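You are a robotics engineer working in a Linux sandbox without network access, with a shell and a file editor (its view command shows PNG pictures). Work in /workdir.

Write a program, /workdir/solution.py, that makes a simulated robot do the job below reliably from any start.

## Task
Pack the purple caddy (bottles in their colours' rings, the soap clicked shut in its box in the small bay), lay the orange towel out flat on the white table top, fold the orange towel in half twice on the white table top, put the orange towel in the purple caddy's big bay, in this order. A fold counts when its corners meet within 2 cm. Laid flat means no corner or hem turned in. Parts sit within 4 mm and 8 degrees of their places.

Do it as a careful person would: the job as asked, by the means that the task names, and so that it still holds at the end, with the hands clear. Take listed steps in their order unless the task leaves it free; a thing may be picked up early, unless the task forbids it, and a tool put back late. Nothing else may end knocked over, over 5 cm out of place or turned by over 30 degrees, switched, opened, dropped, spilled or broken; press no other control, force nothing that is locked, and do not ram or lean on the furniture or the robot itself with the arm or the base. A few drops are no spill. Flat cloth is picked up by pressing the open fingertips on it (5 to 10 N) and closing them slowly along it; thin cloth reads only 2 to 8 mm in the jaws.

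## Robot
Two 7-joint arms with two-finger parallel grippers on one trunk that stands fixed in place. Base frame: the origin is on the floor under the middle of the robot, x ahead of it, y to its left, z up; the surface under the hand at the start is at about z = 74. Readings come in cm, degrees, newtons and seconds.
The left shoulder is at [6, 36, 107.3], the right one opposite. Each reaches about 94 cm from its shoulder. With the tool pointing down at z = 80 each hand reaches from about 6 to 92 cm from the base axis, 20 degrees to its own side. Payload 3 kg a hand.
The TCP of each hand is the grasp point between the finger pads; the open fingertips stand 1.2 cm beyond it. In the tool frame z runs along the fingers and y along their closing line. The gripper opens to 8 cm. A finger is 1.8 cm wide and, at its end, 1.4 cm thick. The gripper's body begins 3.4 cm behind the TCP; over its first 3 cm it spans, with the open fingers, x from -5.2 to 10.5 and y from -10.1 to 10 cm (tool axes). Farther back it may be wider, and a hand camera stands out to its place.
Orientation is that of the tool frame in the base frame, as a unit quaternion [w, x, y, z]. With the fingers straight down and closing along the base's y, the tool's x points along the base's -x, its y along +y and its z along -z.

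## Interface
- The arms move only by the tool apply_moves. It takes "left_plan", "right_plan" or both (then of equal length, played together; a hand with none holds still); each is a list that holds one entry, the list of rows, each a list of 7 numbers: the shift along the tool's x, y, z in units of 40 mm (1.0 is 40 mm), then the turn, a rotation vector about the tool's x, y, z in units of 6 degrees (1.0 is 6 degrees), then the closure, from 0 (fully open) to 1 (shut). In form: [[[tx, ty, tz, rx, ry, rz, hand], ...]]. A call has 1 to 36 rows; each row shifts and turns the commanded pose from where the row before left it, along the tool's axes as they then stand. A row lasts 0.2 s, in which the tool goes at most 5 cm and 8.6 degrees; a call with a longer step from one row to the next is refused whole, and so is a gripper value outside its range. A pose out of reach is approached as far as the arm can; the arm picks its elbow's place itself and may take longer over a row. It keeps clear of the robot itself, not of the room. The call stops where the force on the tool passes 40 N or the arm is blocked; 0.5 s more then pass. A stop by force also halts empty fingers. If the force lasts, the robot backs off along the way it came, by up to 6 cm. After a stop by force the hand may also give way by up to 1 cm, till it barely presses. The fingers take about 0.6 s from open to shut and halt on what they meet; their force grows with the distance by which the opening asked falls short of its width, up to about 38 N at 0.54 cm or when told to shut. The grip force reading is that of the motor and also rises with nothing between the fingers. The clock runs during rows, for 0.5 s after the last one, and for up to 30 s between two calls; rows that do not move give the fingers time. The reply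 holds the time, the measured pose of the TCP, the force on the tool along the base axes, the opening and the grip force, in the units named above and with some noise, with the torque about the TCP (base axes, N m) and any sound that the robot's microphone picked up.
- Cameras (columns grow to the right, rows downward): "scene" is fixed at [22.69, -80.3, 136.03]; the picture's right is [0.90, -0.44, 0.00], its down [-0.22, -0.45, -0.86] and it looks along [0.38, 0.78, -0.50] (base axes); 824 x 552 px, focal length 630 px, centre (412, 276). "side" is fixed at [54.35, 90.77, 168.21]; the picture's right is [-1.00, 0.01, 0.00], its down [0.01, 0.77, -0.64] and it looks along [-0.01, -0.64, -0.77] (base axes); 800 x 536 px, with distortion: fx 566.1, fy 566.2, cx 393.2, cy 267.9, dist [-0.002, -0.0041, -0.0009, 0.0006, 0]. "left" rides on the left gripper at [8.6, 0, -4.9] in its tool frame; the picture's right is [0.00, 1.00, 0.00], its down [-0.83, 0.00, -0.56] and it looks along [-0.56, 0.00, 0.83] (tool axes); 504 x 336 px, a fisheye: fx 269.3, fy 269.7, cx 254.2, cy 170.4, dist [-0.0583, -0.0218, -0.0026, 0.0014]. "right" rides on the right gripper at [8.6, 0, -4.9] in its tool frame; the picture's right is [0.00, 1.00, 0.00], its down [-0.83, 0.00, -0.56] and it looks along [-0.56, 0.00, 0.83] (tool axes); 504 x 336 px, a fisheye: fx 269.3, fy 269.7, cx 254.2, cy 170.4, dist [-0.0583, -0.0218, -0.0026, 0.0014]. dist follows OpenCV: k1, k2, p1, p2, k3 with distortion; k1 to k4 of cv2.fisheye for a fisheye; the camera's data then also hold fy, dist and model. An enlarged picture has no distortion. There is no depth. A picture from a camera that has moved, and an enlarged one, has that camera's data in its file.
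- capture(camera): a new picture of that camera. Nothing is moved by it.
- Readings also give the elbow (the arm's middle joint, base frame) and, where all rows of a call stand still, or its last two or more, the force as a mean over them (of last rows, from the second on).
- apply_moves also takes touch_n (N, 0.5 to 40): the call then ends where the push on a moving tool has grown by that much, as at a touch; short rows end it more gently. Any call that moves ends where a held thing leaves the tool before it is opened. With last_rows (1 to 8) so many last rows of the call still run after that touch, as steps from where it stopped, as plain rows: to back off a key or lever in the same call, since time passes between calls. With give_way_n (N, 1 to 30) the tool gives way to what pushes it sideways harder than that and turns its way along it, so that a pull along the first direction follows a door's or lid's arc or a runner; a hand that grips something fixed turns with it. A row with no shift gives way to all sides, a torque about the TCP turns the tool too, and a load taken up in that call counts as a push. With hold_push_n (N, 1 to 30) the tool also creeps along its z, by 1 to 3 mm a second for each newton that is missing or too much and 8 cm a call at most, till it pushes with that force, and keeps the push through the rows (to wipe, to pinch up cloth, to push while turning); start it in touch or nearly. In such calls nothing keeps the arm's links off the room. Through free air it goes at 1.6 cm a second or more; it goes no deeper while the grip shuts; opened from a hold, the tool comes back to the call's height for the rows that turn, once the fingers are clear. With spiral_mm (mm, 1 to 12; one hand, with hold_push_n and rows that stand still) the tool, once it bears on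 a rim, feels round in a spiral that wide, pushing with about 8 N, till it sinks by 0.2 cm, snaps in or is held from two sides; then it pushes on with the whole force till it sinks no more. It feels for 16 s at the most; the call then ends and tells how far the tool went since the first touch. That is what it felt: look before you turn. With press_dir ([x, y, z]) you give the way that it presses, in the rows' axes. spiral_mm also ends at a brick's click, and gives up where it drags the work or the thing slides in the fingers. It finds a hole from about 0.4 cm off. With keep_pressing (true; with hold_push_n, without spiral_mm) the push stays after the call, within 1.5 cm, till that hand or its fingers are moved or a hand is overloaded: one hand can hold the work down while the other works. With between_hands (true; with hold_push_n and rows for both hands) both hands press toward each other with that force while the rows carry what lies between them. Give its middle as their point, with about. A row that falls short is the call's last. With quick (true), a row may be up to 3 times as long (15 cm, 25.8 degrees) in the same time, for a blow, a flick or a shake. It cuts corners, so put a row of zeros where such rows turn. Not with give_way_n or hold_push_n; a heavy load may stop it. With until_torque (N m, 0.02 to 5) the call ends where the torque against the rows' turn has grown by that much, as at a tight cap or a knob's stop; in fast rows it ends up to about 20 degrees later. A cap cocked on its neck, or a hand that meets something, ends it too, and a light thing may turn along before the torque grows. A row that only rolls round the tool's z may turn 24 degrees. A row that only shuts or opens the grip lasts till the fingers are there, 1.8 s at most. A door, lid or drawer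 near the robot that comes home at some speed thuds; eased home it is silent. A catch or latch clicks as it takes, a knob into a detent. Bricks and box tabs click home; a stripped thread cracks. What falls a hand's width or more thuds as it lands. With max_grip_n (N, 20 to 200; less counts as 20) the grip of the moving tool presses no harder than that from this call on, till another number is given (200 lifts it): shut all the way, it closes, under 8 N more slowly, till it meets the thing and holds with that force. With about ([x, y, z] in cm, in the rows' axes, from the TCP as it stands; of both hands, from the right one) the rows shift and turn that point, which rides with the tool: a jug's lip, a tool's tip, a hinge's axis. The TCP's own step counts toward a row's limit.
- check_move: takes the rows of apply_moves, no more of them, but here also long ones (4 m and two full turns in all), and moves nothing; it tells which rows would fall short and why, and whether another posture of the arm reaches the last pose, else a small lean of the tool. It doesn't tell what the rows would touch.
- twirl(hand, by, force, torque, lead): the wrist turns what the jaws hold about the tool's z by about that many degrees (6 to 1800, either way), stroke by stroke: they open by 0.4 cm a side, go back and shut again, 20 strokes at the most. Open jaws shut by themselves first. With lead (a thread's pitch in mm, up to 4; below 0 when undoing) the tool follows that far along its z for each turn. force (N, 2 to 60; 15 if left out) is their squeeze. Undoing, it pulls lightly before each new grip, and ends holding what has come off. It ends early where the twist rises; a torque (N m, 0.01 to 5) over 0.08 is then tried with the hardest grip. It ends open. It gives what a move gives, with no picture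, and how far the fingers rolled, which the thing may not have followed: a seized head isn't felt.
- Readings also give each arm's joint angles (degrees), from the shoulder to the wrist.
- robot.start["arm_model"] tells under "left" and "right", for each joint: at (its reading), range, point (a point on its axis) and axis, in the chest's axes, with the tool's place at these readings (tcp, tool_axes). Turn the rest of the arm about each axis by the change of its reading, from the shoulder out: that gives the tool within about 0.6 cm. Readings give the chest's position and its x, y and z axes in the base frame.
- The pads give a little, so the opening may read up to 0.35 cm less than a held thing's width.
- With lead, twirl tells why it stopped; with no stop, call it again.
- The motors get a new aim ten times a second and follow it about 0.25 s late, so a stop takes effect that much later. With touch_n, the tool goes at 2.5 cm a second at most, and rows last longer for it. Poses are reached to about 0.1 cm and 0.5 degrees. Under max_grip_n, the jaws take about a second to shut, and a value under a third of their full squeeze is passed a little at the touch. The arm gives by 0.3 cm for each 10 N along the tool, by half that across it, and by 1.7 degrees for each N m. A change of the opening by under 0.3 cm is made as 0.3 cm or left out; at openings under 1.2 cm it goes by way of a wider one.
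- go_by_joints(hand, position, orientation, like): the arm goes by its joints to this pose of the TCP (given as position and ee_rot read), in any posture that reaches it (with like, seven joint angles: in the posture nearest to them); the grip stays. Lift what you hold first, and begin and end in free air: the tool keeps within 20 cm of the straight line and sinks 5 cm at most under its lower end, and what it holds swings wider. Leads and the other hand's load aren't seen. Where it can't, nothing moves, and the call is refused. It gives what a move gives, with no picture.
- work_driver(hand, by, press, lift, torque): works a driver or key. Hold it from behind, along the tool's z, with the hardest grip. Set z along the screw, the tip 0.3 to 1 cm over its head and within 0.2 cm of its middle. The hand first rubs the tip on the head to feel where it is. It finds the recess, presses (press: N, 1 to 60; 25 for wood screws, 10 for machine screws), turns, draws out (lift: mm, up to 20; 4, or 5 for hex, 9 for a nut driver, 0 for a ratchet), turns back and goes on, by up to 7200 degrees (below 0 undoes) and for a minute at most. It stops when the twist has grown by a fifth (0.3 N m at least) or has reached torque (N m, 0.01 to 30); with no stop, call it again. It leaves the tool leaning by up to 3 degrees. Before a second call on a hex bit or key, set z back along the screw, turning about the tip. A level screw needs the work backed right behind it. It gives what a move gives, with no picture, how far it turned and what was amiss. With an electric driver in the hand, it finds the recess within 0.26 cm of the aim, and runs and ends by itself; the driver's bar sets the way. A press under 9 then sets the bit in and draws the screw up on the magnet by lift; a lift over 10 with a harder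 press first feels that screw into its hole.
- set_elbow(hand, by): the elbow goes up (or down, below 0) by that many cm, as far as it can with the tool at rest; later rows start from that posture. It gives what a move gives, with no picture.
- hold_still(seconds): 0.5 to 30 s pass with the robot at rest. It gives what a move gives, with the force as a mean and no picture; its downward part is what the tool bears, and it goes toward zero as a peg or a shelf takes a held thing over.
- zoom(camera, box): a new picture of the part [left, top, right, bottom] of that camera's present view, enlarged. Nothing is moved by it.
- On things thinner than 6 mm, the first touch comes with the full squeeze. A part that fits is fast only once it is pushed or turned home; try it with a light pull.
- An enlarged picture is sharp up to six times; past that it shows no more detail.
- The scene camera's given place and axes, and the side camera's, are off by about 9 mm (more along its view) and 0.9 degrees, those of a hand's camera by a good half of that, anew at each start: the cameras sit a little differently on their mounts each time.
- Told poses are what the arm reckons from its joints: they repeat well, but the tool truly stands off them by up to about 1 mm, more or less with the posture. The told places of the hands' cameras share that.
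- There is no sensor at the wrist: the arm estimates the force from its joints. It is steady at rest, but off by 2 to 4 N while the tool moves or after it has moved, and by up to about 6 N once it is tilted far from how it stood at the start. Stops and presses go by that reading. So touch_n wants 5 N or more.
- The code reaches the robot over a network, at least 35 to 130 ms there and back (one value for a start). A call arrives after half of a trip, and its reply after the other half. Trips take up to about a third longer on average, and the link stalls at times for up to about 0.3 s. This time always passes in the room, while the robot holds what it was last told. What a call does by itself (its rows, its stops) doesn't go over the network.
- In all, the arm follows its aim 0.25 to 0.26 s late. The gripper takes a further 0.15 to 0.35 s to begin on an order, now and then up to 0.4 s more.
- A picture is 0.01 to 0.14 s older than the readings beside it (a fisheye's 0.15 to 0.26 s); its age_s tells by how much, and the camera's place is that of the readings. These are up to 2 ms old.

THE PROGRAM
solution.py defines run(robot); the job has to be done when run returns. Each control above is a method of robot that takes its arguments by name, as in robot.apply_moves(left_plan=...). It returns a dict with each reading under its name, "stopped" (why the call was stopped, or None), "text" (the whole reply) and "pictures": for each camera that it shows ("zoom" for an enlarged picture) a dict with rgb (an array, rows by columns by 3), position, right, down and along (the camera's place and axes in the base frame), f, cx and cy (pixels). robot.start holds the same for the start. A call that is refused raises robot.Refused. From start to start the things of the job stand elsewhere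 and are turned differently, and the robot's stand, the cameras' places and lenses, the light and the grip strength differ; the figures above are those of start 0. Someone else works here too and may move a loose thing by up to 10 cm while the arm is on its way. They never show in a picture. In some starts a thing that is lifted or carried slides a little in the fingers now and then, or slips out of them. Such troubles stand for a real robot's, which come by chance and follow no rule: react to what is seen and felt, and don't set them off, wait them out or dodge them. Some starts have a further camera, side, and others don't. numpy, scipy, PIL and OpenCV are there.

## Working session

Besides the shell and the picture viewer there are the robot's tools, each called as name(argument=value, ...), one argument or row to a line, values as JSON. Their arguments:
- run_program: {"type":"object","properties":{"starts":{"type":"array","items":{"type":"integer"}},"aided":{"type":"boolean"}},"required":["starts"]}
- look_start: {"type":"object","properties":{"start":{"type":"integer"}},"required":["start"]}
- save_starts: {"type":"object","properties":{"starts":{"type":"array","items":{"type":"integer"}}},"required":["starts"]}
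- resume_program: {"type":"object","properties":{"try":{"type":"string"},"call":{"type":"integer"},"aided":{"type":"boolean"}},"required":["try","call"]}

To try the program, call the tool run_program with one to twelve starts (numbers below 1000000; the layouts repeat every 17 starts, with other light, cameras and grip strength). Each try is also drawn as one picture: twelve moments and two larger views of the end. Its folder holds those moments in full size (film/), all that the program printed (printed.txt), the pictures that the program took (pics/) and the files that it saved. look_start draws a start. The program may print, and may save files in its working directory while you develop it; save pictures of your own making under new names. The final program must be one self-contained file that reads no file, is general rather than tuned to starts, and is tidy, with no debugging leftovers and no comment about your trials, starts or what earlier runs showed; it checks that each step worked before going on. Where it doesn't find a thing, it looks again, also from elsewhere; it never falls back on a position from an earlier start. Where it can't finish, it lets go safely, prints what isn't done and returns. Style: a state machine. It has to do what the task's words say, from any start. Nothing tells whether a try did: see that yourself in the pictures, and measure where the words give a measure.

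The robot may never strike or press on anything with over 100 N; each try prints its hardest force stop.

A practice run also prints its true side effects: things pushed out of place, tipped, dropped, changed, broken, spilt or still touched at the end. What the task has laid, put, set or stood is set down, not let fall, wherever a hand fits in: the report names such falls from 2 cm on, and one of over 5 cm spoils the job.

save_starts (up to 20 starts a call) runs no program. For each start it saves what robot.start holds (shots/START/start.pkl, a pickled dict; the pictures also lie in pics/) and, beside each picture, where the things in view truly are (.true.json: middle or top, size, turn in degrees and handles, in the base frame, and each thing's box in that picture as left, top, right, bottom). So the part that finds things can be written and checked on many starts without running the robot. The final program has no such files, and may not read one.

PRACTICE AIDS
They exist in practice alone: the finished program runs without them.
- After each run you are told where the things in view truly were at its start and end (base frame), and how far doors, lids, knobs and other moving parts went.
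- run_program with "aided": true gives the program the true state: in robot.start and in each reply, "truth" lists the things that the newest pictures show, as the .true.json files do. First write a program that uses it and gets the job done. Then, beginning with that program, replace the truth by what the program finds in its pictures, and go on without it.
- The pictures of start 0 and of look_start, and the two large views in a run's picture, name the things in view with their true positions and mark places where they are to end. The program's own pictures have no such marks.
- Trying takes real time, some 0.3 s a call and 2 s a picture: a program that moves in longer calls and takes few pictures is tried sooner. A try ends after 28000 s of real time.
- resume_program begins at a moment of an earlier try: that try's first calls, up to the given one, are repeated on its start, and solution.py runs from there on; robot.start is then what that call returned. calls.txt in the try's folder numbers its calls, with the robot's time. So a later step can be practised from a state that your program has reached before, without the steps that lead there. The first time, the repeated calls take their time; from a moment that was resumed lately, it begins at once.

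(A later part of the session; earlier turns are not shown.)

```bash
cd /workdir; ls dev; wc -l dev/*.py; cat dev/towel.py
```

```text
base0.py
cloth.py
core.py
dbg.py
hands.py
job.py
packing.py
plan.py
survey.py
things.py
towel.py
view.py
view_old.py
world.py
x_brush.py
x_cloth.py
x_cycle.py
x_fold.py
x_fold2.py
x_fold_hem.py
x_fold_mid.py
x_iron.py
x_lay.py
x_pack.py
x_run.py
x_run2.py
x_scoop.py
x_setup.py
x_slide.py
x_stow.py
x_stow2.py
    53 dev/base0.py
   128 dev/cloth.py
   280 dev/core.py
    47 dev/dbg.py
   173 dev/hands.py
   203 dev/job.py
   180 dev/packing.py
   146 dev/plan.py
   175 dev/survey.py
   275 dev/things.py
   491 dev/towel.py
   148 dev/view.py
   111 dev/view_old.py
   131 dev/world.py
    21 dev/x_brush.py
   100 dev/x_cloth.py
    37 dev/x_cycle.py
    25 dev/x_fold.py
    48 dev/x_fold2.py
    31 dev/x_fold_hem.py
    25 dev/x_fold_mid.py
    45 dev/x_iron.py
    30 dev/x_lay.py
    60 dev/x_pack.py
    46 dev/x_run.py
    29 dev/x_run2.py
    62 dev/x_scoop.py
    28 dev/x_setup.py
    21 dev/x_slide.py
    41 dev/x_stow.py
    24 dev/x_stow2.py
  3214 total


# ----------------------------------------------------------- handling cloth

PINCH_OPENING = 6.5
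TOUCH_Z = CLOTH_Z + TIP       # the TCP's height with the fingertips on one layer
HOVER_Z = 89.0
TWO_HAND_HANG, ONE_HAND_HANG = 110.0, 126.0      # heights at which the towel hangs free
TRAILING = ((0.0, ONE_HAND_HANG), (18.0, 116.0), (44.0, 89.0))          # way and height of a hand that draws it along
SETTING_DOWN = ((0.0, ONE_HAND_HANG), (0.0, 108.0), (29.0, 81.0))


class Fingers:
    """Looking at the towel, pinching it and letting go of it."""

    def __init__(self, rig, world, hands):
        self.rig, self.world, self.hands = rig, world, hands
        self.holding = []             # the hands that hold the towel, the older grip first

    @property
    def site(self):
        """Where the middle of the spread towel's near hem is to lie."""
        world = self.world
        return np.array([max(world.low[0] + 4.0, 41.0), (world.caddy.points[:, 1].max() + world.high[1]) / 2 + 1.0])

    def lookout(self, hand, place=None):
        """A pose from which the hand's camera has this place, or its side of the site, right under it."""
        place = self.site + [TOWEL_WIDTH / 2, 18.0 * SIDE[hand]] if place is None else place
        pose = Pose(at(place, 118.0), 0.0, np.array([-17.0, 0.0]))
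        return pose.moved(unit(at(SHOULDER[hand] - pose.p, 0.0)) * max(3.0 - reach_margin(hand, pose), 0.0))

    def aside(self, hand):
        """Where a hand waits while the other one works."""
        return Pose(np.array([32.0, SIDE[hand] * max(SIDE[hand] * self.site[1] + 34.0, 42.0), 108.0]), -45.0 * SIDE[hand])

    def travel(self, goals):
        """Brings the hands to these poses together."""
        rig, hands = self.rig, self.hands
        for hand in goals:
            if hands.parked(hand):
                rig.go({hand: GATE[hand]})
        rig.go({hand: hands.route(hand, goal) for hand, goal in goals.items()})
        for hand in goals:
            rig.untwist(hand, 15.0)

    def look(self, hand, z=CLOTH_Z):
        cloth = Cloth(self.rig.look(hand), self.world.low, self.world.high, z)
        show(self.rig, [cloth], 'over' if self.rig.aim[hand].p[2] > 110 else 'close')  # DBG
        return cloth

    def overview(self, z=CLOTH_Z):
        """The towel from above: from over the site, or else from over the caddy."""
        for goals in ({hand: self.lookout(hand) for hand in HANDS}, {"right": self.lookout("right", self.world.caddy.p)}):
            self.travel(goals)
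            cloths = [cloth for cloth in (self.look(hand, z) for hand in goals) if cloth.share > 0.0]
            if any(cloth.whole for cloth in cloths):
                break
        if not cloths:
            raise Setback("the towel is not to be seen")
        return max(cloths, key=lambda cloth: (cloth.whole, -norm(cloth.chart.view.p[:2] - cloth.border.mean(axis=0))))

    def pose_at(self, hand, xy, yaw, opening=PINCH_OPENING, z=TOUCH_Z):
        """The pose for a pinch there, leaned about the closing line where the reach needs it; None if there is none."""
        obstacles = self.world.obstacles()
        for angle in (0.0, 10.0, -10.0, 20.0, -20.0, 30.0, -30.0):
            pose = unwound(hand, Pose(at(xy, z), yaw, angle * direction(yaw)))
            if (min(reach_margin(hand, pose), reach_margin(hand, pose.at_height(FREE_Z))) > 0.7
                    and obstacles.clearance(hand_points(pose, opening)) > 0.3):
                return pose
        return None

    def feel_down(self, hand, force, sink=0.0):
        """Lowers the fingertips on to the cloth, but never quite on to the bare table."""
        rig = self.rig
        floor = rig.aim[hand].raised(TABLE_Z + 0.2 - hand_points(rig.pose(hand), rig.opening[hand])[:, 2].min())
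        rig.move({hand: floor}, 0.35, touch_n=force)
        if sink:
            rig.move({hand: floor.at_height(max(rig.aim[hand].p[2] - sink, floor.p[2]))})

    def press(self, poses, opening, sink):
        rig = self.rig
        rig.opening.update({hand: opening for hand in poses})
        rig.go({hand: pose.raised(4.0) for hand, pose in poses.items()})
        for hand in poses:
            self.feel_down(hand, 7.0, sink)
        st(rig, 'pressed', poses)  # DBG

    def pinch(self, poses, opening=PINCH_OPENING, sink=0.25):
        """Presses the open fingertips on the cloth and shuts them slowly along it."""
        self.press(poses, opening, sink)
        self.holding += list(poses)
        for rows in (6, 2):
            self.rig.grip({hand: 0.0 for hand in poses}, rows)
        st(self.rig, 'pinched', poses)  # DBG
        self.check_hold()

    def check_hold(self, least=0.12):
        for hand in self.holding:
            if self.rig.width(hand) < least:
                raise Setback(f"the {hand} hand has no hold of the towel")

    def carry(self, stations, step=3.0):
        """Leads the hands with the towel through these stations, each a pose for every hand that moves."""
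        self.rig.go({hand: [station[hand] for station in stations] for hand in stations[0]}, step)
        self.check_hold()

    def open(self, hands, opening=PINCH_OPENING, rows=4):
        self.rig.grip({hand: opening for hand in hands}, rows)
        self.rig.grip({hand: opening for hand in hands})
        self.holding = [hand for hand in self.holding if hand not in hands]

    def lift_off(self, hands):
        rig = self.rig
        rig.go({hand: rig.aim[hand].at_height(max(rig.aim[hand].p[2], FREE_Z)) for hand in hands}, 2.0)
        rig.opening.update({hand: FULL_OPENING for hand in hands})

    def release(self, hands):
        """Sets the fingertips down, opens them along the cloth and draws them up."""
        for hand in hands:
            self.feel_down(hand, 6.0)
        st(self.rig, 'set down', hands)  # DBG
        self.open(hands)
        self.lift_off(hands)

    def draw(self, stations):
        """Lets the towel hang from the one hand that holds it and draws it across the site; returns where from and which way."""
        rig, hand = self.rig, self.holding[0]
        start, way = self.site + [0.0, -7.0 - 9.0 * SIDE[hand]], unit([26.0, 36.0 * SIDE[hand]])
        path = [leaned_out(hand, at(start + far * way, z), heading(-way)) for far, z in stations]
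        self.travel({OTHER[hand]: self.aside(OTHER[hand])})
        self.carry([{hand: rig.aim[hand].at_height(max(rig.aim[hand].p[2], 104.0))}, {hand: path[0]}])
        rig.untwist(hand, 15.0)
        rig.wait(1.0)
        self.carry([{hand: pose} for pose in path[1:]], 2.0)
        return start, way

    def drop_older_grip(self):
        self.open(self.holding[:1], FULL_OPENING, 1)

    def set_down(self):
        """Draws the towel out on the site and lets go of it; returns where that was."""
        if len(self.holding) > 1:
            self.drop_older_grip()
        hand = self.holding[0]
        self.draw(SETTING_DOWN)
        self.release([hand])
        return self.rig.aim[hand].p[:2]

    def take_anywhere(self, cloth, z=TOUCH_Z):
        """Pinches the towel as near its middle as a hand can get; returns that hand."""
        middle = cloth.border.mean(axis=0)
        for xy in sorted(cloth.chart.xy[cloth.mask][::97], key=lambda xy: norm(xy - middle)):
            for hand, yaw in ((hand, yaw) for hand in reversed(HANDS) for yaw in (0.0, 90.0, -90.0, 180.0)):
                pose = self.pose_at(hand, xy, yaw, z=z)
                if pose is not None:
                    self.travel({OTHER[hand]: self.aside(OTHER[hand])})
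                    self.travel({hand: pose.at_height(FREE_Z)})
                    self.pinch({hand: pose})
                    return hand
        raise Setback("the towel can't be reached")

    def forget_lost(self):
        """Opens and lifts the hands that have no hold."""
        rig = self.rig
        for hand in HANDS:
            if hand not in self.holding or rig.width(hand) < 0.12:
                self.open([hand])
                self.lift_off([hand])


PINCH_DEPTH = 4.0             # how far in from a tip the fingers take it
HEM_GAPS = (33.0, 41.0)       # so far apart are hands that hold the ends of a long hem
DIAGONAL_GAP = 45.5           # and from this far they hold opposite corners
HEM_DROP, DIAGONAL_DROP = 25.0, 21.5             # how far the towel hangs down from these lines
LEAST_SPAN = 28.0             # the hands need so much room between them


class Spreading:
    """Lays the towel out. What hangs lowest is a corner, and trails flat when it is drawn over the table.
    So the hands take turns till they hold opposite corners, and from there get to the ends of a long hem."""

    def __init__(self, rig, world, fingers):
        self.rig, self.world, self.fingers = rig, world, fingers
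        self.way = None               # with a long hem in the hands: toward which side it is laid
        self.clean = {}               # hand: whether it holds one layer of a flat corner
        self.bunch = None             # where a grip was given up that led nowhere
        self.by_hem = False           # whether the last spreading began with a hem

    def pose_for(self, hand, tip, turns=(0.0,)):
        poses = (self.fingers.pose_at(hand, tip.p + PINCH_DEPTH * tip.inward, heading(tip.inward) + spin) for spin in turns)
        return next((pose for pose in poses if pose is not None), None)

    def sight(self, hand, tip, reach=4.5):
        """The tip as the hand sees it from close by."""
        cloth = self.fingers.look(hand)
        near = [other for other in cloth.tips() if norm(other.p - tip.p) < reach]
        if not near and cloth.gap(tip.p) > 2.5:
            raise Setback("the towel is not where it was")
        return min(near, key=lambda other: norm(other.p - tip.p) + 30.0 * other.fill, default=tip)

    def take(self, tips, turns=(0.0,)):
        """Looks at each tip from close by and pinches it."""
        self.fingers.travel({hand: self.pose_for(hand, tip, turns).at_height(FREE_Z) for hand, tip in tips.items()})
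        seen = {hand: self.sight(hand, tip) for hand, tip in tips.items()}
        self.fingers.pinch({hand: self.pose_for(hand, seen[hand], turns) or self.pose_for(hand, tip, turns)
                            for hand, tip in tips.items()})
        self.clean.update({hand: tip.flat and self.rig.width(hand) < 0.65 for hand, tip in seen.items()})
        log('   grips', self.clean, [tip.fill for tip in seen.values()])  # DBG

    def free_hem(self, cloth):
        """The ends of a long hem that lies straight and open, for the left and the right hand; None if there is none."""
        corners = [tip for tip in cloth.tips() if tip.flat]
        hems = []
        for left, right in ((a, b) for a in corners for b in corners if a.p[1] - b.p[1] > 15.0):
            along, length = unit(right.p - left.p), norm(right.p - left.p)
            square = all(0.4 < cosine < 0.92 for cosine in (left.inward @ along, -right.inward @ along))
            bow = max(cloth.gap(left.p + s * length * along) for s in np.linspace(0.1, 0.9, 9))
            if 39.0 < length < 48.0 and square and bow < 4.0 and self.pose_for("left", left) and self.pose_for("right", right):
                hems.append((bow - length, {"left": left, "right": right}))
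        return min(hems, key=lambda hem: hem[0])[1] if hems else None

    def begin(self, cloth):
        """Takes a long hem if the towel lies nearly open, or else the tip that is most like a corner, or else its middle."""
        fingers, hem = self.fingers, self.free_hem(cloth) if cloth.share > 0.7 and not self.by_hem else None
        shunned = cloth.border.mean(axis=0) if self.bunch is None else self.bunch
        self.way, self.clean, self.bunch, self.by_hem = None, dict.fromkeys(HANDS, False), None, hem is not None
        log('   tips', [(tip.p, tip.fill) for tip in cloth.tips()], 'hem', hem and [t.p for t in hem.values()])  # DBG
        if hem is not None:
            self.take(hem)
            self.way = -np.sign(hem["left"].inward[0] + hem["right"].inward[0])
            return

        def doubt(option):
            hand, tip = option
            strain = abs(norm(tip.p - SHOULDER[hand][:2]) - 55.0)
            return tip.fill + 0.2 * (tip.fill < 0.19) - 0.01 * min(norm(tip.p - shunned), 15.0) + 0.001 * strain
        turns = (0.0, 180.0)
        options = [(hand, tip) for tip in cloth.tips() for hand in HANDS if self.pose_for(hand, tip, turns)]
        if options:
            hand, tip = min(options, key=doubt)
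            fingers.travel({OTHER[hand]: fingers.aside(OTHER[hand])})
            self.take({hand: tip}, turns)
        else:
            fingers.take_anywhere(cloth)

    def abandon(self):
        """Sets the towel down, to be taken by another tip."""
        self.bunch = self.fingers.set_down()

    def trail(self):
        """Draws the towel over the table with one hand and takes the trailing corner with the other."""
        fingers, holder, self.way = self.fingers, self.fingers.holding[0], None
        free, (start, way) = OTHER[holder], fingers.draw(TRAILING)
        fingers.travel({free: Pose(at(start - 2.0 * way, 100.0), heading(way))})
        tips = sorted(fingers.look(free).tips(), key=lambda tip: tip.p @ way + 20.0 * tip.fill)
        spans = [(self.rig.aim[holder].p[:2] - tip.p) @ way for tip in tips]
        log('   trailing', [(tip.p, tip.fill) for tip in tips], spans)  # DBG
        for tip, span in zip(tips, spans):
            if span > max(LEAST_SPAN, spans[0] - 5.0) and self.pose_for(free, tip):
                return self.take({free: tip})
        self.abandon()

    def abreast(self, x, z, gap):
        """Both hands over the site, facing each other."""
        y = self.fingers.site[1]
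        return {hand: leaned_out(hand, [x, y + SIDE[hand] * gap / 2, z], -90.0 * SIDE[hand], 1.0) for hand in HANDS}

    def gap(self):
        return norm(self.rig.aim["left"].p - self.rig.aim["right"].p)

    def stretch(self, way):
        """Lifts the towel to where its laying begins and draws it taut; returns how far the hands are apart then."""
        rig, fingers = self.rig, self.fingers
        x = fingers.site[0] + TOWEL_WIDTH / 2 - way * 16.0
        lifted = {hand: rig.aim[hand].raised(8.0).moved(1.5 * unit(rig.aim[OTHER[hand]].p - rig.aim[hand].p)) for hand in HANDS}
        fingers.carry([lifted, self.abreast(x, TWO_HAND_HANG, np.clip(self.gap() - 5.0, 20.0, 32.0))])
        for hand in HANDS:
            rig.untwist(hand, 12.0)
        rig.move(self.abreast(x, TWO_HAND_HANG, DIAGONAL_GAP + 1.5), 0.5, touch_n=6.0)
        st(rig, f'stretched {self.gap():.1f}')  # DBG
        fingers.check_hold()
        return self.gap()

    def lay(self, way, drop):
        """Draws the hanging towel on to the site, away from the robot or toward it, on a slope that keeps its corners out."""
        middle, gap = self.fingers.site[0] + TOWEL_WIDTH / 2, min(self.gap() - 1.0, 44.0)
        stations = [self.abreast(middle + way * far, TABLE_Z + height, gap)
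                    for far, height in ((-17.0, drop + 8.0), (-19.0, drop + 3.0), (-5.0, drop - 6.0), (10.5, 3.1))]
        self.fingers.carry(stations[:2], 2.0)
        self.rig.wait(1.5)
        self.fingers.carry(stations[2:], 2.0)
        st(self.rig, 'laid')  # DBG

    def lay_flaps(self, way, free):
        """Lays the towel from opposite corners and lets go with one hand; returns what that hand sees of it."""
        self.lay(way, DIAGONAL_DROP)
        self.fingers.release([free])
        self.fingers.travel({free: self.fingers.lookout(free)})
        cloth = self.fingers.look(free)
        log('   flaps', OTHER[free], way, cloth.slant(), [(tip.p, tip.fill, norm(tip.p - self.rig.aim[OTHER[free]].p[:2])) for tip in cloth.tips()])  # DBG
        return cloth, [tip for tip in cloth.tips() if self.pose_for(free, tip)]

    def change_corner(self):
        """From opposite corners the towel is laid as two flaps, one on the other. The better grip stays. The flap with
        its long hem in that grip has to be on top, which its stripes tell; the other hand goes to that flap's corner."""
        rig, way = self.rig, 1.0
        free, keeper = sorted(self.fingers.holding, key=self.clean.get)
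        cloth, tips = self.lay_flaps(way, free)
        if tips and cloth.slant() * SIDE[keeper] > 0.0:
            self.take({free: max(tips, key=lambda tip: SIDE[free] * tip.p[1])})
            way = -1.0
            cloth, tips = self.lay_flaps(way, free)
        kept = rig.aim[keeper].p[:2]
        tips = [tip for tip in tips if way * (kept - tip.p)[0] > 10.0 and 31.0 < norm(tip.p - kept) < 46.0 and tip.fill < 0.37]
        if tips and cloth.slant() * SIDE[keeper] * way < 0.0:
            self.take({free: tips[0]})
            self.way = -way

    def step(self):
        """The next move with the towel in the hands."""
        fingers = self.fingers
        if len(fingers.holding) == 1:
            return self.trail()
        gap = self.stretch(self.way or 1.0)
        if self.way is not None and HEM_GAPS[0] < gap < HEM_GAPS[1]:
            self.lay(self.way, HEM_DROP)
            fingers.release(HANDS)
        elif self.way is None and gap >= DIAGONAL_GAP:
            self.change_corner()
        else:
            fingers.drop_older_grip()

    def draw_hem(self, corners, way, x):
        """Presses a fingertip on each end of the far or the near hem and draws it taut, to lie along this x."""
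        rig, fingers, inset = self.rig, self.fingers, 2.5
        goals = self.abreast(x - way * inset, TOUCH_Z, TOWEL_LENGTH - 2.0 * inset)
        guesses = {hand: Tip(corner, unit([-way, -SIDE[hand]]), 0.25) for hand, corner in corners.items()}

        def over(hand, tip):
            pose = leaned_out(hand, at(tip.p + inset * np.sqrt(2.0) * tip.inward, TOUCH_Z), goals[hand].yaw, 1.0)
            return replace(pose, lean=max(pose.lean, goals[hand].lean, key=norm))
        fingers.travel({hand: over(hand, tip).at_height(HOVER_Z) for hand, tip in guesses.items()})
        fingers.press({hand: over(hand, self.sight(hand, tip, 11.0)) for hand, tip in guesses.items()}, 0.0, 0.1)
        rig.move({hand: replace(rig.aim[hand], p=at(goals[hand].p, rig.aim[hand].p[2])) for hand in HANDS}, 0.7)
        st(rig, 'drawn')  # DBG
        fingers.lift_off(HANDS)

    def smooth(self, sheet):
        """Draws the waves out of the open towel, by its far hem and then by its near hem, and leaves it on the site."""
        site, corners = self.fingers.site[0], {hand: sheet.near(hand) for hand in HANDS}
        near = max(site + 1.5, max(corner[0] for corner in corners.values())) + 1.0
        if near < site + 6.0:
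            self.draw_hem({hand: sheet.far(hand) for hand in HANDS}, 1.0, near + TOWEL_WIDTH)
            corners = {hand: np.array([near, corner[1]]) for hand, corner in corners.items()}
        self.draw_hem(corners, -1.0, site)


HEM_GRIP = 2.5                                 # how far in from a hem it is pinched for a fold
FLAP = HEM_GRIP + PINCH_OPENING / 2            # it comes to lie this far beyond the fingers
PINCH_DRAG = 2.7                               # the pinch draws the whole towel this far along
UNROLLING = ((3.5, 0.5), (9.0, 1.5))           # way and rise of the opened fingers that sweep the hem flat
INNER_GAIN = 1.0                               # the second fold pushes the inner layer out by twice this
STOWING = ((17.0, 21.0), (-6.0, 21.0), (-6.0, 12.0), (-3.0, 10.8), (3.6, 6.0), (4.0, 3.5))      # across the bay, and height
PACKET_SIZES = ((16.5, 10.5), (26.0, 17.0))    # least and greatest length and width of the folded towel's orange


class Folding:
    """Folds the flat towel, far hem on to near hem and then left end on to right end, and puts it in the caddy."""

    def __init__(self, rig, world, fingers):
        self.rig, self.world, self.fingers = rig, world, fingers

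    def sight(self, hand, guess, outwards, z):
        """The corner near this place as the hand sees it from close by."""
        corner = self.fingers.look(hand, z).corner(guess, np.array(outwards))
        log('   corner', hand, guess, corner)  # DBG
        true_corners(self.rig, '')  # DBG
        if corner is None or norm(corner - guess) > 3.0:
            raise Setback("the towel is not where it was")
        return corner

    def fold(self, way, corners, inset, shift, layers, height):
        """Turns a hem over along `way`. For each hand, `corners` gives the corner that it takes, the one that this
        is to meet and the side that they are on; `inset` is how far from that side it pinches. Returns where they meet."""
        rig, fingers = self.rig, self.fingers
        z, scoop = CLOTH_Z + 0.35 * (layers - 1), 3.0 * (layers - 1) * way

        def grip(hand, corner):
            side = corners[hand][2]
            pose = fingers.pose_at(hand, corner + HEM_GRIP * way - inset * side, heading(-side))
            if pose is None:
                raise Setback("the towel's hem is out of reach")
            return replace(pose, lean=pose.lean + scoop)

        def arc(shares, meets):
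            ends = {hand: at(meets[hand] - FLAP * way - inset * side + shift, z + 2.0 * (z - TABLE_Z) + 1.6)
                    for hand, (_, _, side) in corners.items()}
            return [{hand: start.moved((ends[hand] - start.p) * (1.0 - np.cos(np.pi * s)) / 2 + UP * height * np.sin(np.pi * s))
                     for hand, start in starts.items()} for s in shares]
        fingers.travel({hand: grip(hand, corner).at_height(HOVER_Z) for hand, (corner, _, _) in corners.items()})
        poses = {hand: grip(hand, self.sight(hand, corner, (-way, side), z)) for hand, (corner, _, side) in corners.items()}
        fingers.pinch(poses, sink=0.6)
        fingers.check_hold(0.1 + 0.27 * layers)
        starts = {hand: replace(rig.aim[hand], lean=poses[hand].lean - scoop) for hand in corners}
        meets = {hand: meet - PINCH_DRAG * way for hand, (_, meet, _) in corners.items()}
        fingers.carry(arc(np.linspace(0.1, 0.5, 5), meets), 2.0)
        meets = {hand: self.sight(hand, meets[hand], (way, side), z) for hand, (_, _, side) in corners.items()}
        stations = arc(np.linspace(0.6, 1.0, 5), meets)
        fingers.carry(stations, 2.0)
        for hand, pose in stations[-1].items():
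            rig.settle(hand, pose)
        st(rig, 'turned over', corners)  # DBG
        fingers.open(corners, 4.0, 1)
        rig.go({hand: [rig.aim[hand].moved(at(far * way, rise)) for far, rise in UNROLLING] for hand in corners}, 0.4)
        fingers.lift_off(corners)
        return meets

    def first(self, sheet):
        corners = {hand: (sheet.far(hand), sheet.near(hand), SIDE[hand] * sheet.left) for hand in HANDS}
        self.fold(-sheet.ahead, corners, 3.0, -INNER_GAIN * sheet.left, 1, 6.0)

    def second(self, sheet):
        self.fingers.travel({"right": self.fingers.aside("right")})
        corners = {"left": (sheet.near("left"), sheet.near("right"), -sheet.ahead)}
        meets = self.fold(-sheet.left, corners, TOWEL_WIDTH / 4, 1.5 * sheet.left, 2, 12.0)
        self.brush("left", meets["left"] + 1.8 * sheet.ahead, -sheet.left)

    def brush(self, hand, end, way):
        """Strokes the shut fingertips close over the top layer, which may have stayed curled back, out to its end."""
        rig = self.rig
        stroke = [leaned_out(hand, at(end + far * way, TOUCH_Z + 2.6), rig.aim[hand].yaw, 1.0) for far in (-12.0, 3.0)]
        rig.opening[hand] = 0.0
        rig.go({hand: [stroke[0].at_height(FREE_Z), stroke[0]]}, 3.0)
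        rig.go({hand: stroke[1]}, 0.6)
        self.fingers.lift_off([hand])

    def stow(self, sheet):
        """Pinches the folded towel near its open side and draws it lengthways into the big bay, its closed side trailing."""
        rig, fingers, caddy = self.rig, self.fingers, self.world.caddy
        hand, bay, yaw = "right", caddy.place(BIG_BAY)[:2], wrap(caddy.yaw, 180.0)

        def grip(corner):
            pose = fingers.pose_at(hand, corner - 11.5 * sheet.left + 5.0 * sheet.ahead, heading(sheet.left), FULL_OPENING)
            if pose is None:
                raise Setback("the folded towel is out of reach")
            return pose
        fingers.travel({"left": fingers.aside("left")})
        fingers.travel({hand: grip(sheet.near("left")).at_height(FREE_Z)})
        corner = self.sight(hand, sheet.near("left"), (sheet.left, -sheet.ahead), CLOTH_Z + 1.2)
        fingers.pinch({hand: grip(corner)}, FULL_OPENING)
        fingers.check_hold(1.5)
        path = [leaned_out(hand, at(bay + across * direction(yaw + 90.0), TABLE_Z + z), yaw, 1.0) for across, z in STOWING]
        fingers.carry([{hand: station} for station in [rig.aim[hand].at_height(path[0].p[2])] + path[:2]], 1.5)
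        rig.wait(1.0)
        st(rig, 'over the bay', [hand])  # DBG
        fingers.carry([{hand: station} for station in path[2:-1]], 1.0)
        rig.move({hand: path[-1]}, 0.4, touch_n=6.0)
        st(rig, 'in the bay', [hand])  # DBG
        fingers.check_hold()
        fingers.open([hand], FULL_OPENING)
        fingers.lift_off([hand])

    def view_of_bay(self):
        fingers = self.fingers
        fingers.travel({"left": fingers.aside("left")})
        fingers.travel({"right": fingers.lookout("right", self.world.caddy.place(BIG_BAY))})
        return fingers.look("right", CLOTH_Z + 1.8)

    def in_bay(self, cloth):
        """The towel's orange as places along and across the big bay, from its middle."""
        caddy = self.world.caddy
        return (cloth.chart.xy[cloth.orange] - caddy.place(BIG_BAY)[:2]) @ caddy.R[:2, :2]

    def on_caddy(self, cloth):
        return (abs(self.in_bay(cloth)) < BIG_BAY_SIZE / 2 + 1.0).all(axis=1).mean() > 0.4

    def check_stowed(self):
        cloth = self.view_of_bay()
        if not cloth.whole or cloth.share < 0.1:
            raise Setback("the towel is not to be seen in the big bay")
        ends = np.percentile(self.in_bay(cloth), [0.5, 99.5], axis=0)
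        size = ends[1] - ends[0]
        log('   stowed', ends, size, cloth.share)  # DBG
        true_corners(self.rig, 'stowed')  # DBG
        if (abs(ends) > BIG_BAY_SIZE / 2 + 0.5).any() or (size < PACKET_SIZES[0]).any() or (size > PACKET_SIZES[1]).any():
            raise Setback("the towel does not lie folded in the big bay")

    def retrieve(self):
        """Takes the towel out of the caddy, or off it, and sets it down on the site."""
        self.fingers.take_anywhere(self.view_of_bay(), TOUCH_Z + 1.6)
        self.fingers.set_down()
```

```bash
cd /workdir; cat dev/x_scoop.py; cat dev/x_fold2.py; cat dev/x_setup.py
```

```text
def scoop_pose(foot, u, yaw, w, rise, most=25.0):
    lean = min(np.degrees(np.arcsin(rise / (w + 1.4))), most)
    c, s = np.cos(np.radians(lean)), np.sin(np.radians(lean))
    return Pose(foot + (w / 2 + 1.4) * at(c * u, s) - TIP * at(s * u, -c), yaw, lean * u)

def glide(rig, hand, steps, tag, chunk=99):
    for k in range(0, len(steps), chunk):
        plan = []
        for pose, w in steps[k:k + chunk]:
            rig.opening[hand] = w
            plan.append(rig.row(hand, rig.aim[hand], pose)); rig.aim[hand] = unwound(hand, pose)
        stopped = rig.play({hand: plan})
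        log('  ', tag, 'aim', rig.aim[hand].p, 'w', w, 'is', rig.pose(hand).p, rig.pose(hand).lean, rig.width(hand), rig.force(hand), rig.state[hand + '_ft_torque'], stopped)
        if stopped: rig.aim[hand] = rig.pose(hand); return stopped


def run(robot):
    V = variant()
    job = setup(robot, V.get('world', '041_start10')); rig, sp, f, fo = job.rig, job.spreading, job.fingers, job.folding
    hand = 'right'; f.holding = []; rig.opening['left'] = 8.0
    f.travel({"left": f.aside("left")})
    t = corners_of(rig); order = np.argsort(t[:, 2])
    log('cycle start', (t[order] - t[order[0]])[1:])
    for op in V['ops']:
        op = {**V.get('all', {}), **op}
        f.travel({hand: f.lookout(hand)})
        sheet = f.look(hand, CLOTH_Z + 1.0).sheet()
        u, v = sheet.left, sheet.ahead
        n, m = (u, v) if op.get('edge', 'end') == 'end' else (v, u)
        yaw = heading(m)
        W, rise, b = op.get('W', 8.0), op.get('rise', 1.3), op.get('b', 6.8)
        f.travel({hand: Pose(at(sheet.near('right') + 3 * n + b * m, HOVER_Z), yaw)})
        c = fo.sight(hand, sheet.near('right'), (-u, -v), CLOTH_Z + 0.7)
        log('   seen - true', (c - t[order, :2]) @ n)
        foot = at(c + b * m - (1.4 + op.get('gap', 0.7)) * n, TABLE_Z + op.get('zout', 0.05))
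        first = scoop_pose(foot, n, yaw, W, rise)
        rig.opening[hand] = W
        rig.go({hand: first.raised(3.0)})
        stopped = rig.move({hand: first}, 0.4); st(rig, f'pressed {stopped}', [hand])
        ws = np.linspace(W, 1.4, op.get('rows', 16) + 1)[1:]
        steps = [(scoop_pose(foot, n, yaw, w, rise, op.get('most', 25.0)), w) for w in ws]
        glide(rig, hand, steps, 'close', op.get('chunk', 99))
        rig.grip({hand: 0.0}); f.holding = [hand]; st(rig, 'pinched', [hand])
        jaws = rig.width(hand); p0 = rig.aim[hand].p[:2] + op.get('back', 6.0) * n + op.get('away', 0.0) * u
        d = op.get('d', [1, 0]); d = unit(d[0] * u + d[1] * v); L = op.get('L', 21.0)
        see = (lambda tag: peek(rig, at(p0 + 7 * d, (rig.aim[hand].p[2] + 74) / 2), tag, 15.0 if rig.aim[hand].p[2] < 85 else 26.)) if op.get('see') else (lambda tag: None)
        path = [Pose(at(p0 + du * d, TABLE_Z + z), yaw) for du, z in [[L, L + 6], [L, L + 2], [L - 3, L + 0.5], [1.5, 6.0], [0, 3]]]
        if op.get('lift', 1):
            f.carry([{hand: path[0]}], 2.5); see('hang')
            f.carry([{hand: q} for q in path[1:-1]], 1.5)
        else:
            f.carry([{hand: path[-1].raised(1.0)}], 0.7)
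        rig.move({hand: path[-1]}, 0.4, touch_n=6.0); st(rig, 'down', [hand]); see('down')
        if op.get('up'): rig.go({hand: rig.aim[hand].raised(op['up'])})
        a, w0 = rig.aim[hand], rig.width(hand)
        steps = [(a.moved(at(-op.get('along', 0.5) * (w - w0) * n, 0)), w) for w in np.linspace(w0, op.get('open', 8.0), op.get('orows', 10) + 1)[1:]]
        glide(rig, hand, steps, 'open'); f.holding = []
        f.lift_off([hand]); see('end')
        r = truth(rig)['orange towel']; t = np.array(r['own_corners'])
        log('cycle', str(op).replace("'", '').replace(' ', ''), jaws, (t[order] - t[order[0]])[1:], r['top_z'], r['lies_open'])
        if np.ptp(t[:, :2], axis=0).max() > 3.5: break

def tilted(foot, u, yaw, w, rise):
    """foot = inner finger's inner edge"""
    lean = min(np.degrees(np.arcsin(rise / (w + 1.4))), 25.0)
    c, s = np.cos(np.radians(lean)), np.sin(np.radians(lean))
    return Pose(foot + UP * rise - w / 2 * at(c * u, s) - TIP * at(s * u, -c), yaw, lean * u)

def glide(rig, hand, steps, tag, chunk=99):
    for k in range(0, len(steps), chunk):
        plan = []
        for pose, w in steps[k:k + chunk]:
            rig.opening[hand] = w
            plan.append(rig.row(hand, rig.aim[hand], pose)); rig.aim[hand] = unwound(hand, pose)
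        stopped = rig.play({hand: plan})
        log('  ', tag, 'aim', rig.aim[hand].p, 'w', w, 'is', rig.pose(hand).p, rig.pose(hand).lean, rig.width(hand), rig.force(hand), stopped)
        if stopped: rig.aim[hand] = rig.pose(hand); return stopped

def run(robot):
    V = variant()
    job = setup(robot, V.get('world', '041_start10')); rig, sp, f, fo = job.rig, job.spreading, job.fingers, job.folding
    hand = 'left'; f.holding = []; rig.opening.update(left=8.0, right=8.0)
    f.travel({"right": f.aside("right")})
    c0 = corners_of(rig)
    B, T = sorted(np.argsort(-c0[:, 1])[:2], key=lambda k: c0[k, 2]); Br, Tr = sorted(np.argsort(c0[:, 1])[:2], key=lambda k: c0[k, 2])
    way = unit((c0[Br] - c0[B])[:2]); v = direction(heading(way) + 90.0); yaw = heading(v)
    log('strip', c0[[Br, Tr, T, B]])
    D, W, rise = V.get('D', 6.6), V.get('W', 7.5), V.get('rise', 0.6)
    foot = at(c0[B, :2] + D * way + V.get('b', 6.9) * v, TABLE_Z + V.get('zout', 0.05))
    first = tilted(foot, way, yaw, W, rise)
    f.travel({hand: first.at_height(HOVER_Z)})
    rig.opening[hand] = W
    rig.go({hand: first.raised(3.0)})
    stopped = rig.move({hand: first}, 0.4); st(rig, f'pressed {stopped}', [hand])
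    glide(rig, hand, [(tilted(foot, way, yaw, w, rise), w) for w in np.linspace(W, 0.8, V.get('rows', 16) + 1)[1:]], 'close')
    rig.grip({hand: 0.0}); f.holding = [hand]; st(rig, 'pinched', [hand]); jaws = rig.width(hand)
    see = (lambda tag: peek(rig, rig.aim[hand].p - [0, 0, 1] - at(3 * way, 0), tag, 12.0)) if V.get('see') else (lambda tag: None)
    see('pinched')
    start = rig.aim[hand].p; end = at(c0[Br, :2] - V.get('flap', D) * way + V.get('b', 6.9) * v, V.get('z', 77.85)); L = norm((end - start)[:2])
    path = [Pose(end + at(-back * way, h), yaw) for back, h in [[L - 2.0, 1.0], [L - 10.0, 9.0]] + V.get('path', [[17, 12], [10, 8], [4, 2.5], [0, 0]])]
    f.carry([{hand: q} for q in path], 2.0); rig.settle(hand, path[-1])
    p2 = rig.pose(hand).p; see('over')
    def landed():
        c = corners_of(rig); return [(c[B, :2] - p2[:2]) @ way, (c[T, :2] - p2[:2]) @ way, c[B, 2], (c[Br] - c0[Br])[:2] @ way], c
    f.open([hand], 4.0, 1)
    rig.go({hand: [leaned_out(hand, rig.aim[hand].p + at(far * way, r), yaw, 1.0) for far, r in V.get('sweep', UNROLLING)]}, 0.4); see('swept')
    f.lift_off([hand]); a, _ = landed()
    fo.brush(hand, c0[Br, :2] + 1.8 * v, way); b, c = landed()
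    log('cycle', str(V).replace("'", '').replace(' ', ''), jaws, 'lands B T z moved', a, b, (c[[Tr, T, B]] - c[Br]))

def setup(robot, folder):
    job = Job(robot); rig, world = job.rig, job.world
    rig.mounts, world.low, world.high, p, yaw, world.rings = _pickle.load(open(f'/workdir/runs/{folder}/world.pkl', 'rb'))
    world.caddy = CADDY.standing(p, yaw); world.loose = {}; world.towel = []
    job.surveyed = job.clicked = job.packed = True
    job.fingers.holding = [h for h in HANDS if rig.opening[h] == 0.0]
    return job

import json as _json
def corners_of(rig, cam='scene'):
    return np.array(truth(rig, cam)['orange towel']['own_corners'])
_Z = [0]
def peek(rig, p, tag, size=16.0):
    v = View(rig.robot.start['pictures']['scene'] if 'scene' in rig.robot.start['pictures'] else rig.robot.capture(camera='scene')['pictures']['scene'])
    px, _ = v.project(np.array(p)); r = size * v.focal[0] / norm(v.p - p)
    z = rig.robot.zoom(camera='scene', box=[int(px[0] - r), int(px[1] - r * .7), int(px[0] + r), int(px[1] + r * .7)])
    _Z[0] += 1
    cv2.imwrite('z%02d.png' % _Z[0], z['pictures']['zoom']['rgb'][..., ::-1])
    t = [t for t in z['truth'] if t['name'] == 'orange towel'][0]['own_corners']
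    log(tag, rig.pose('left').p, t)

def variant():
    todo = _json.load(open('/workdir/variants.json'))
    _json.dump(todo[1:], open('/workdir/variants.json', 'w'))
    log('VARIANT', todo[0])
    return todo[0]
```

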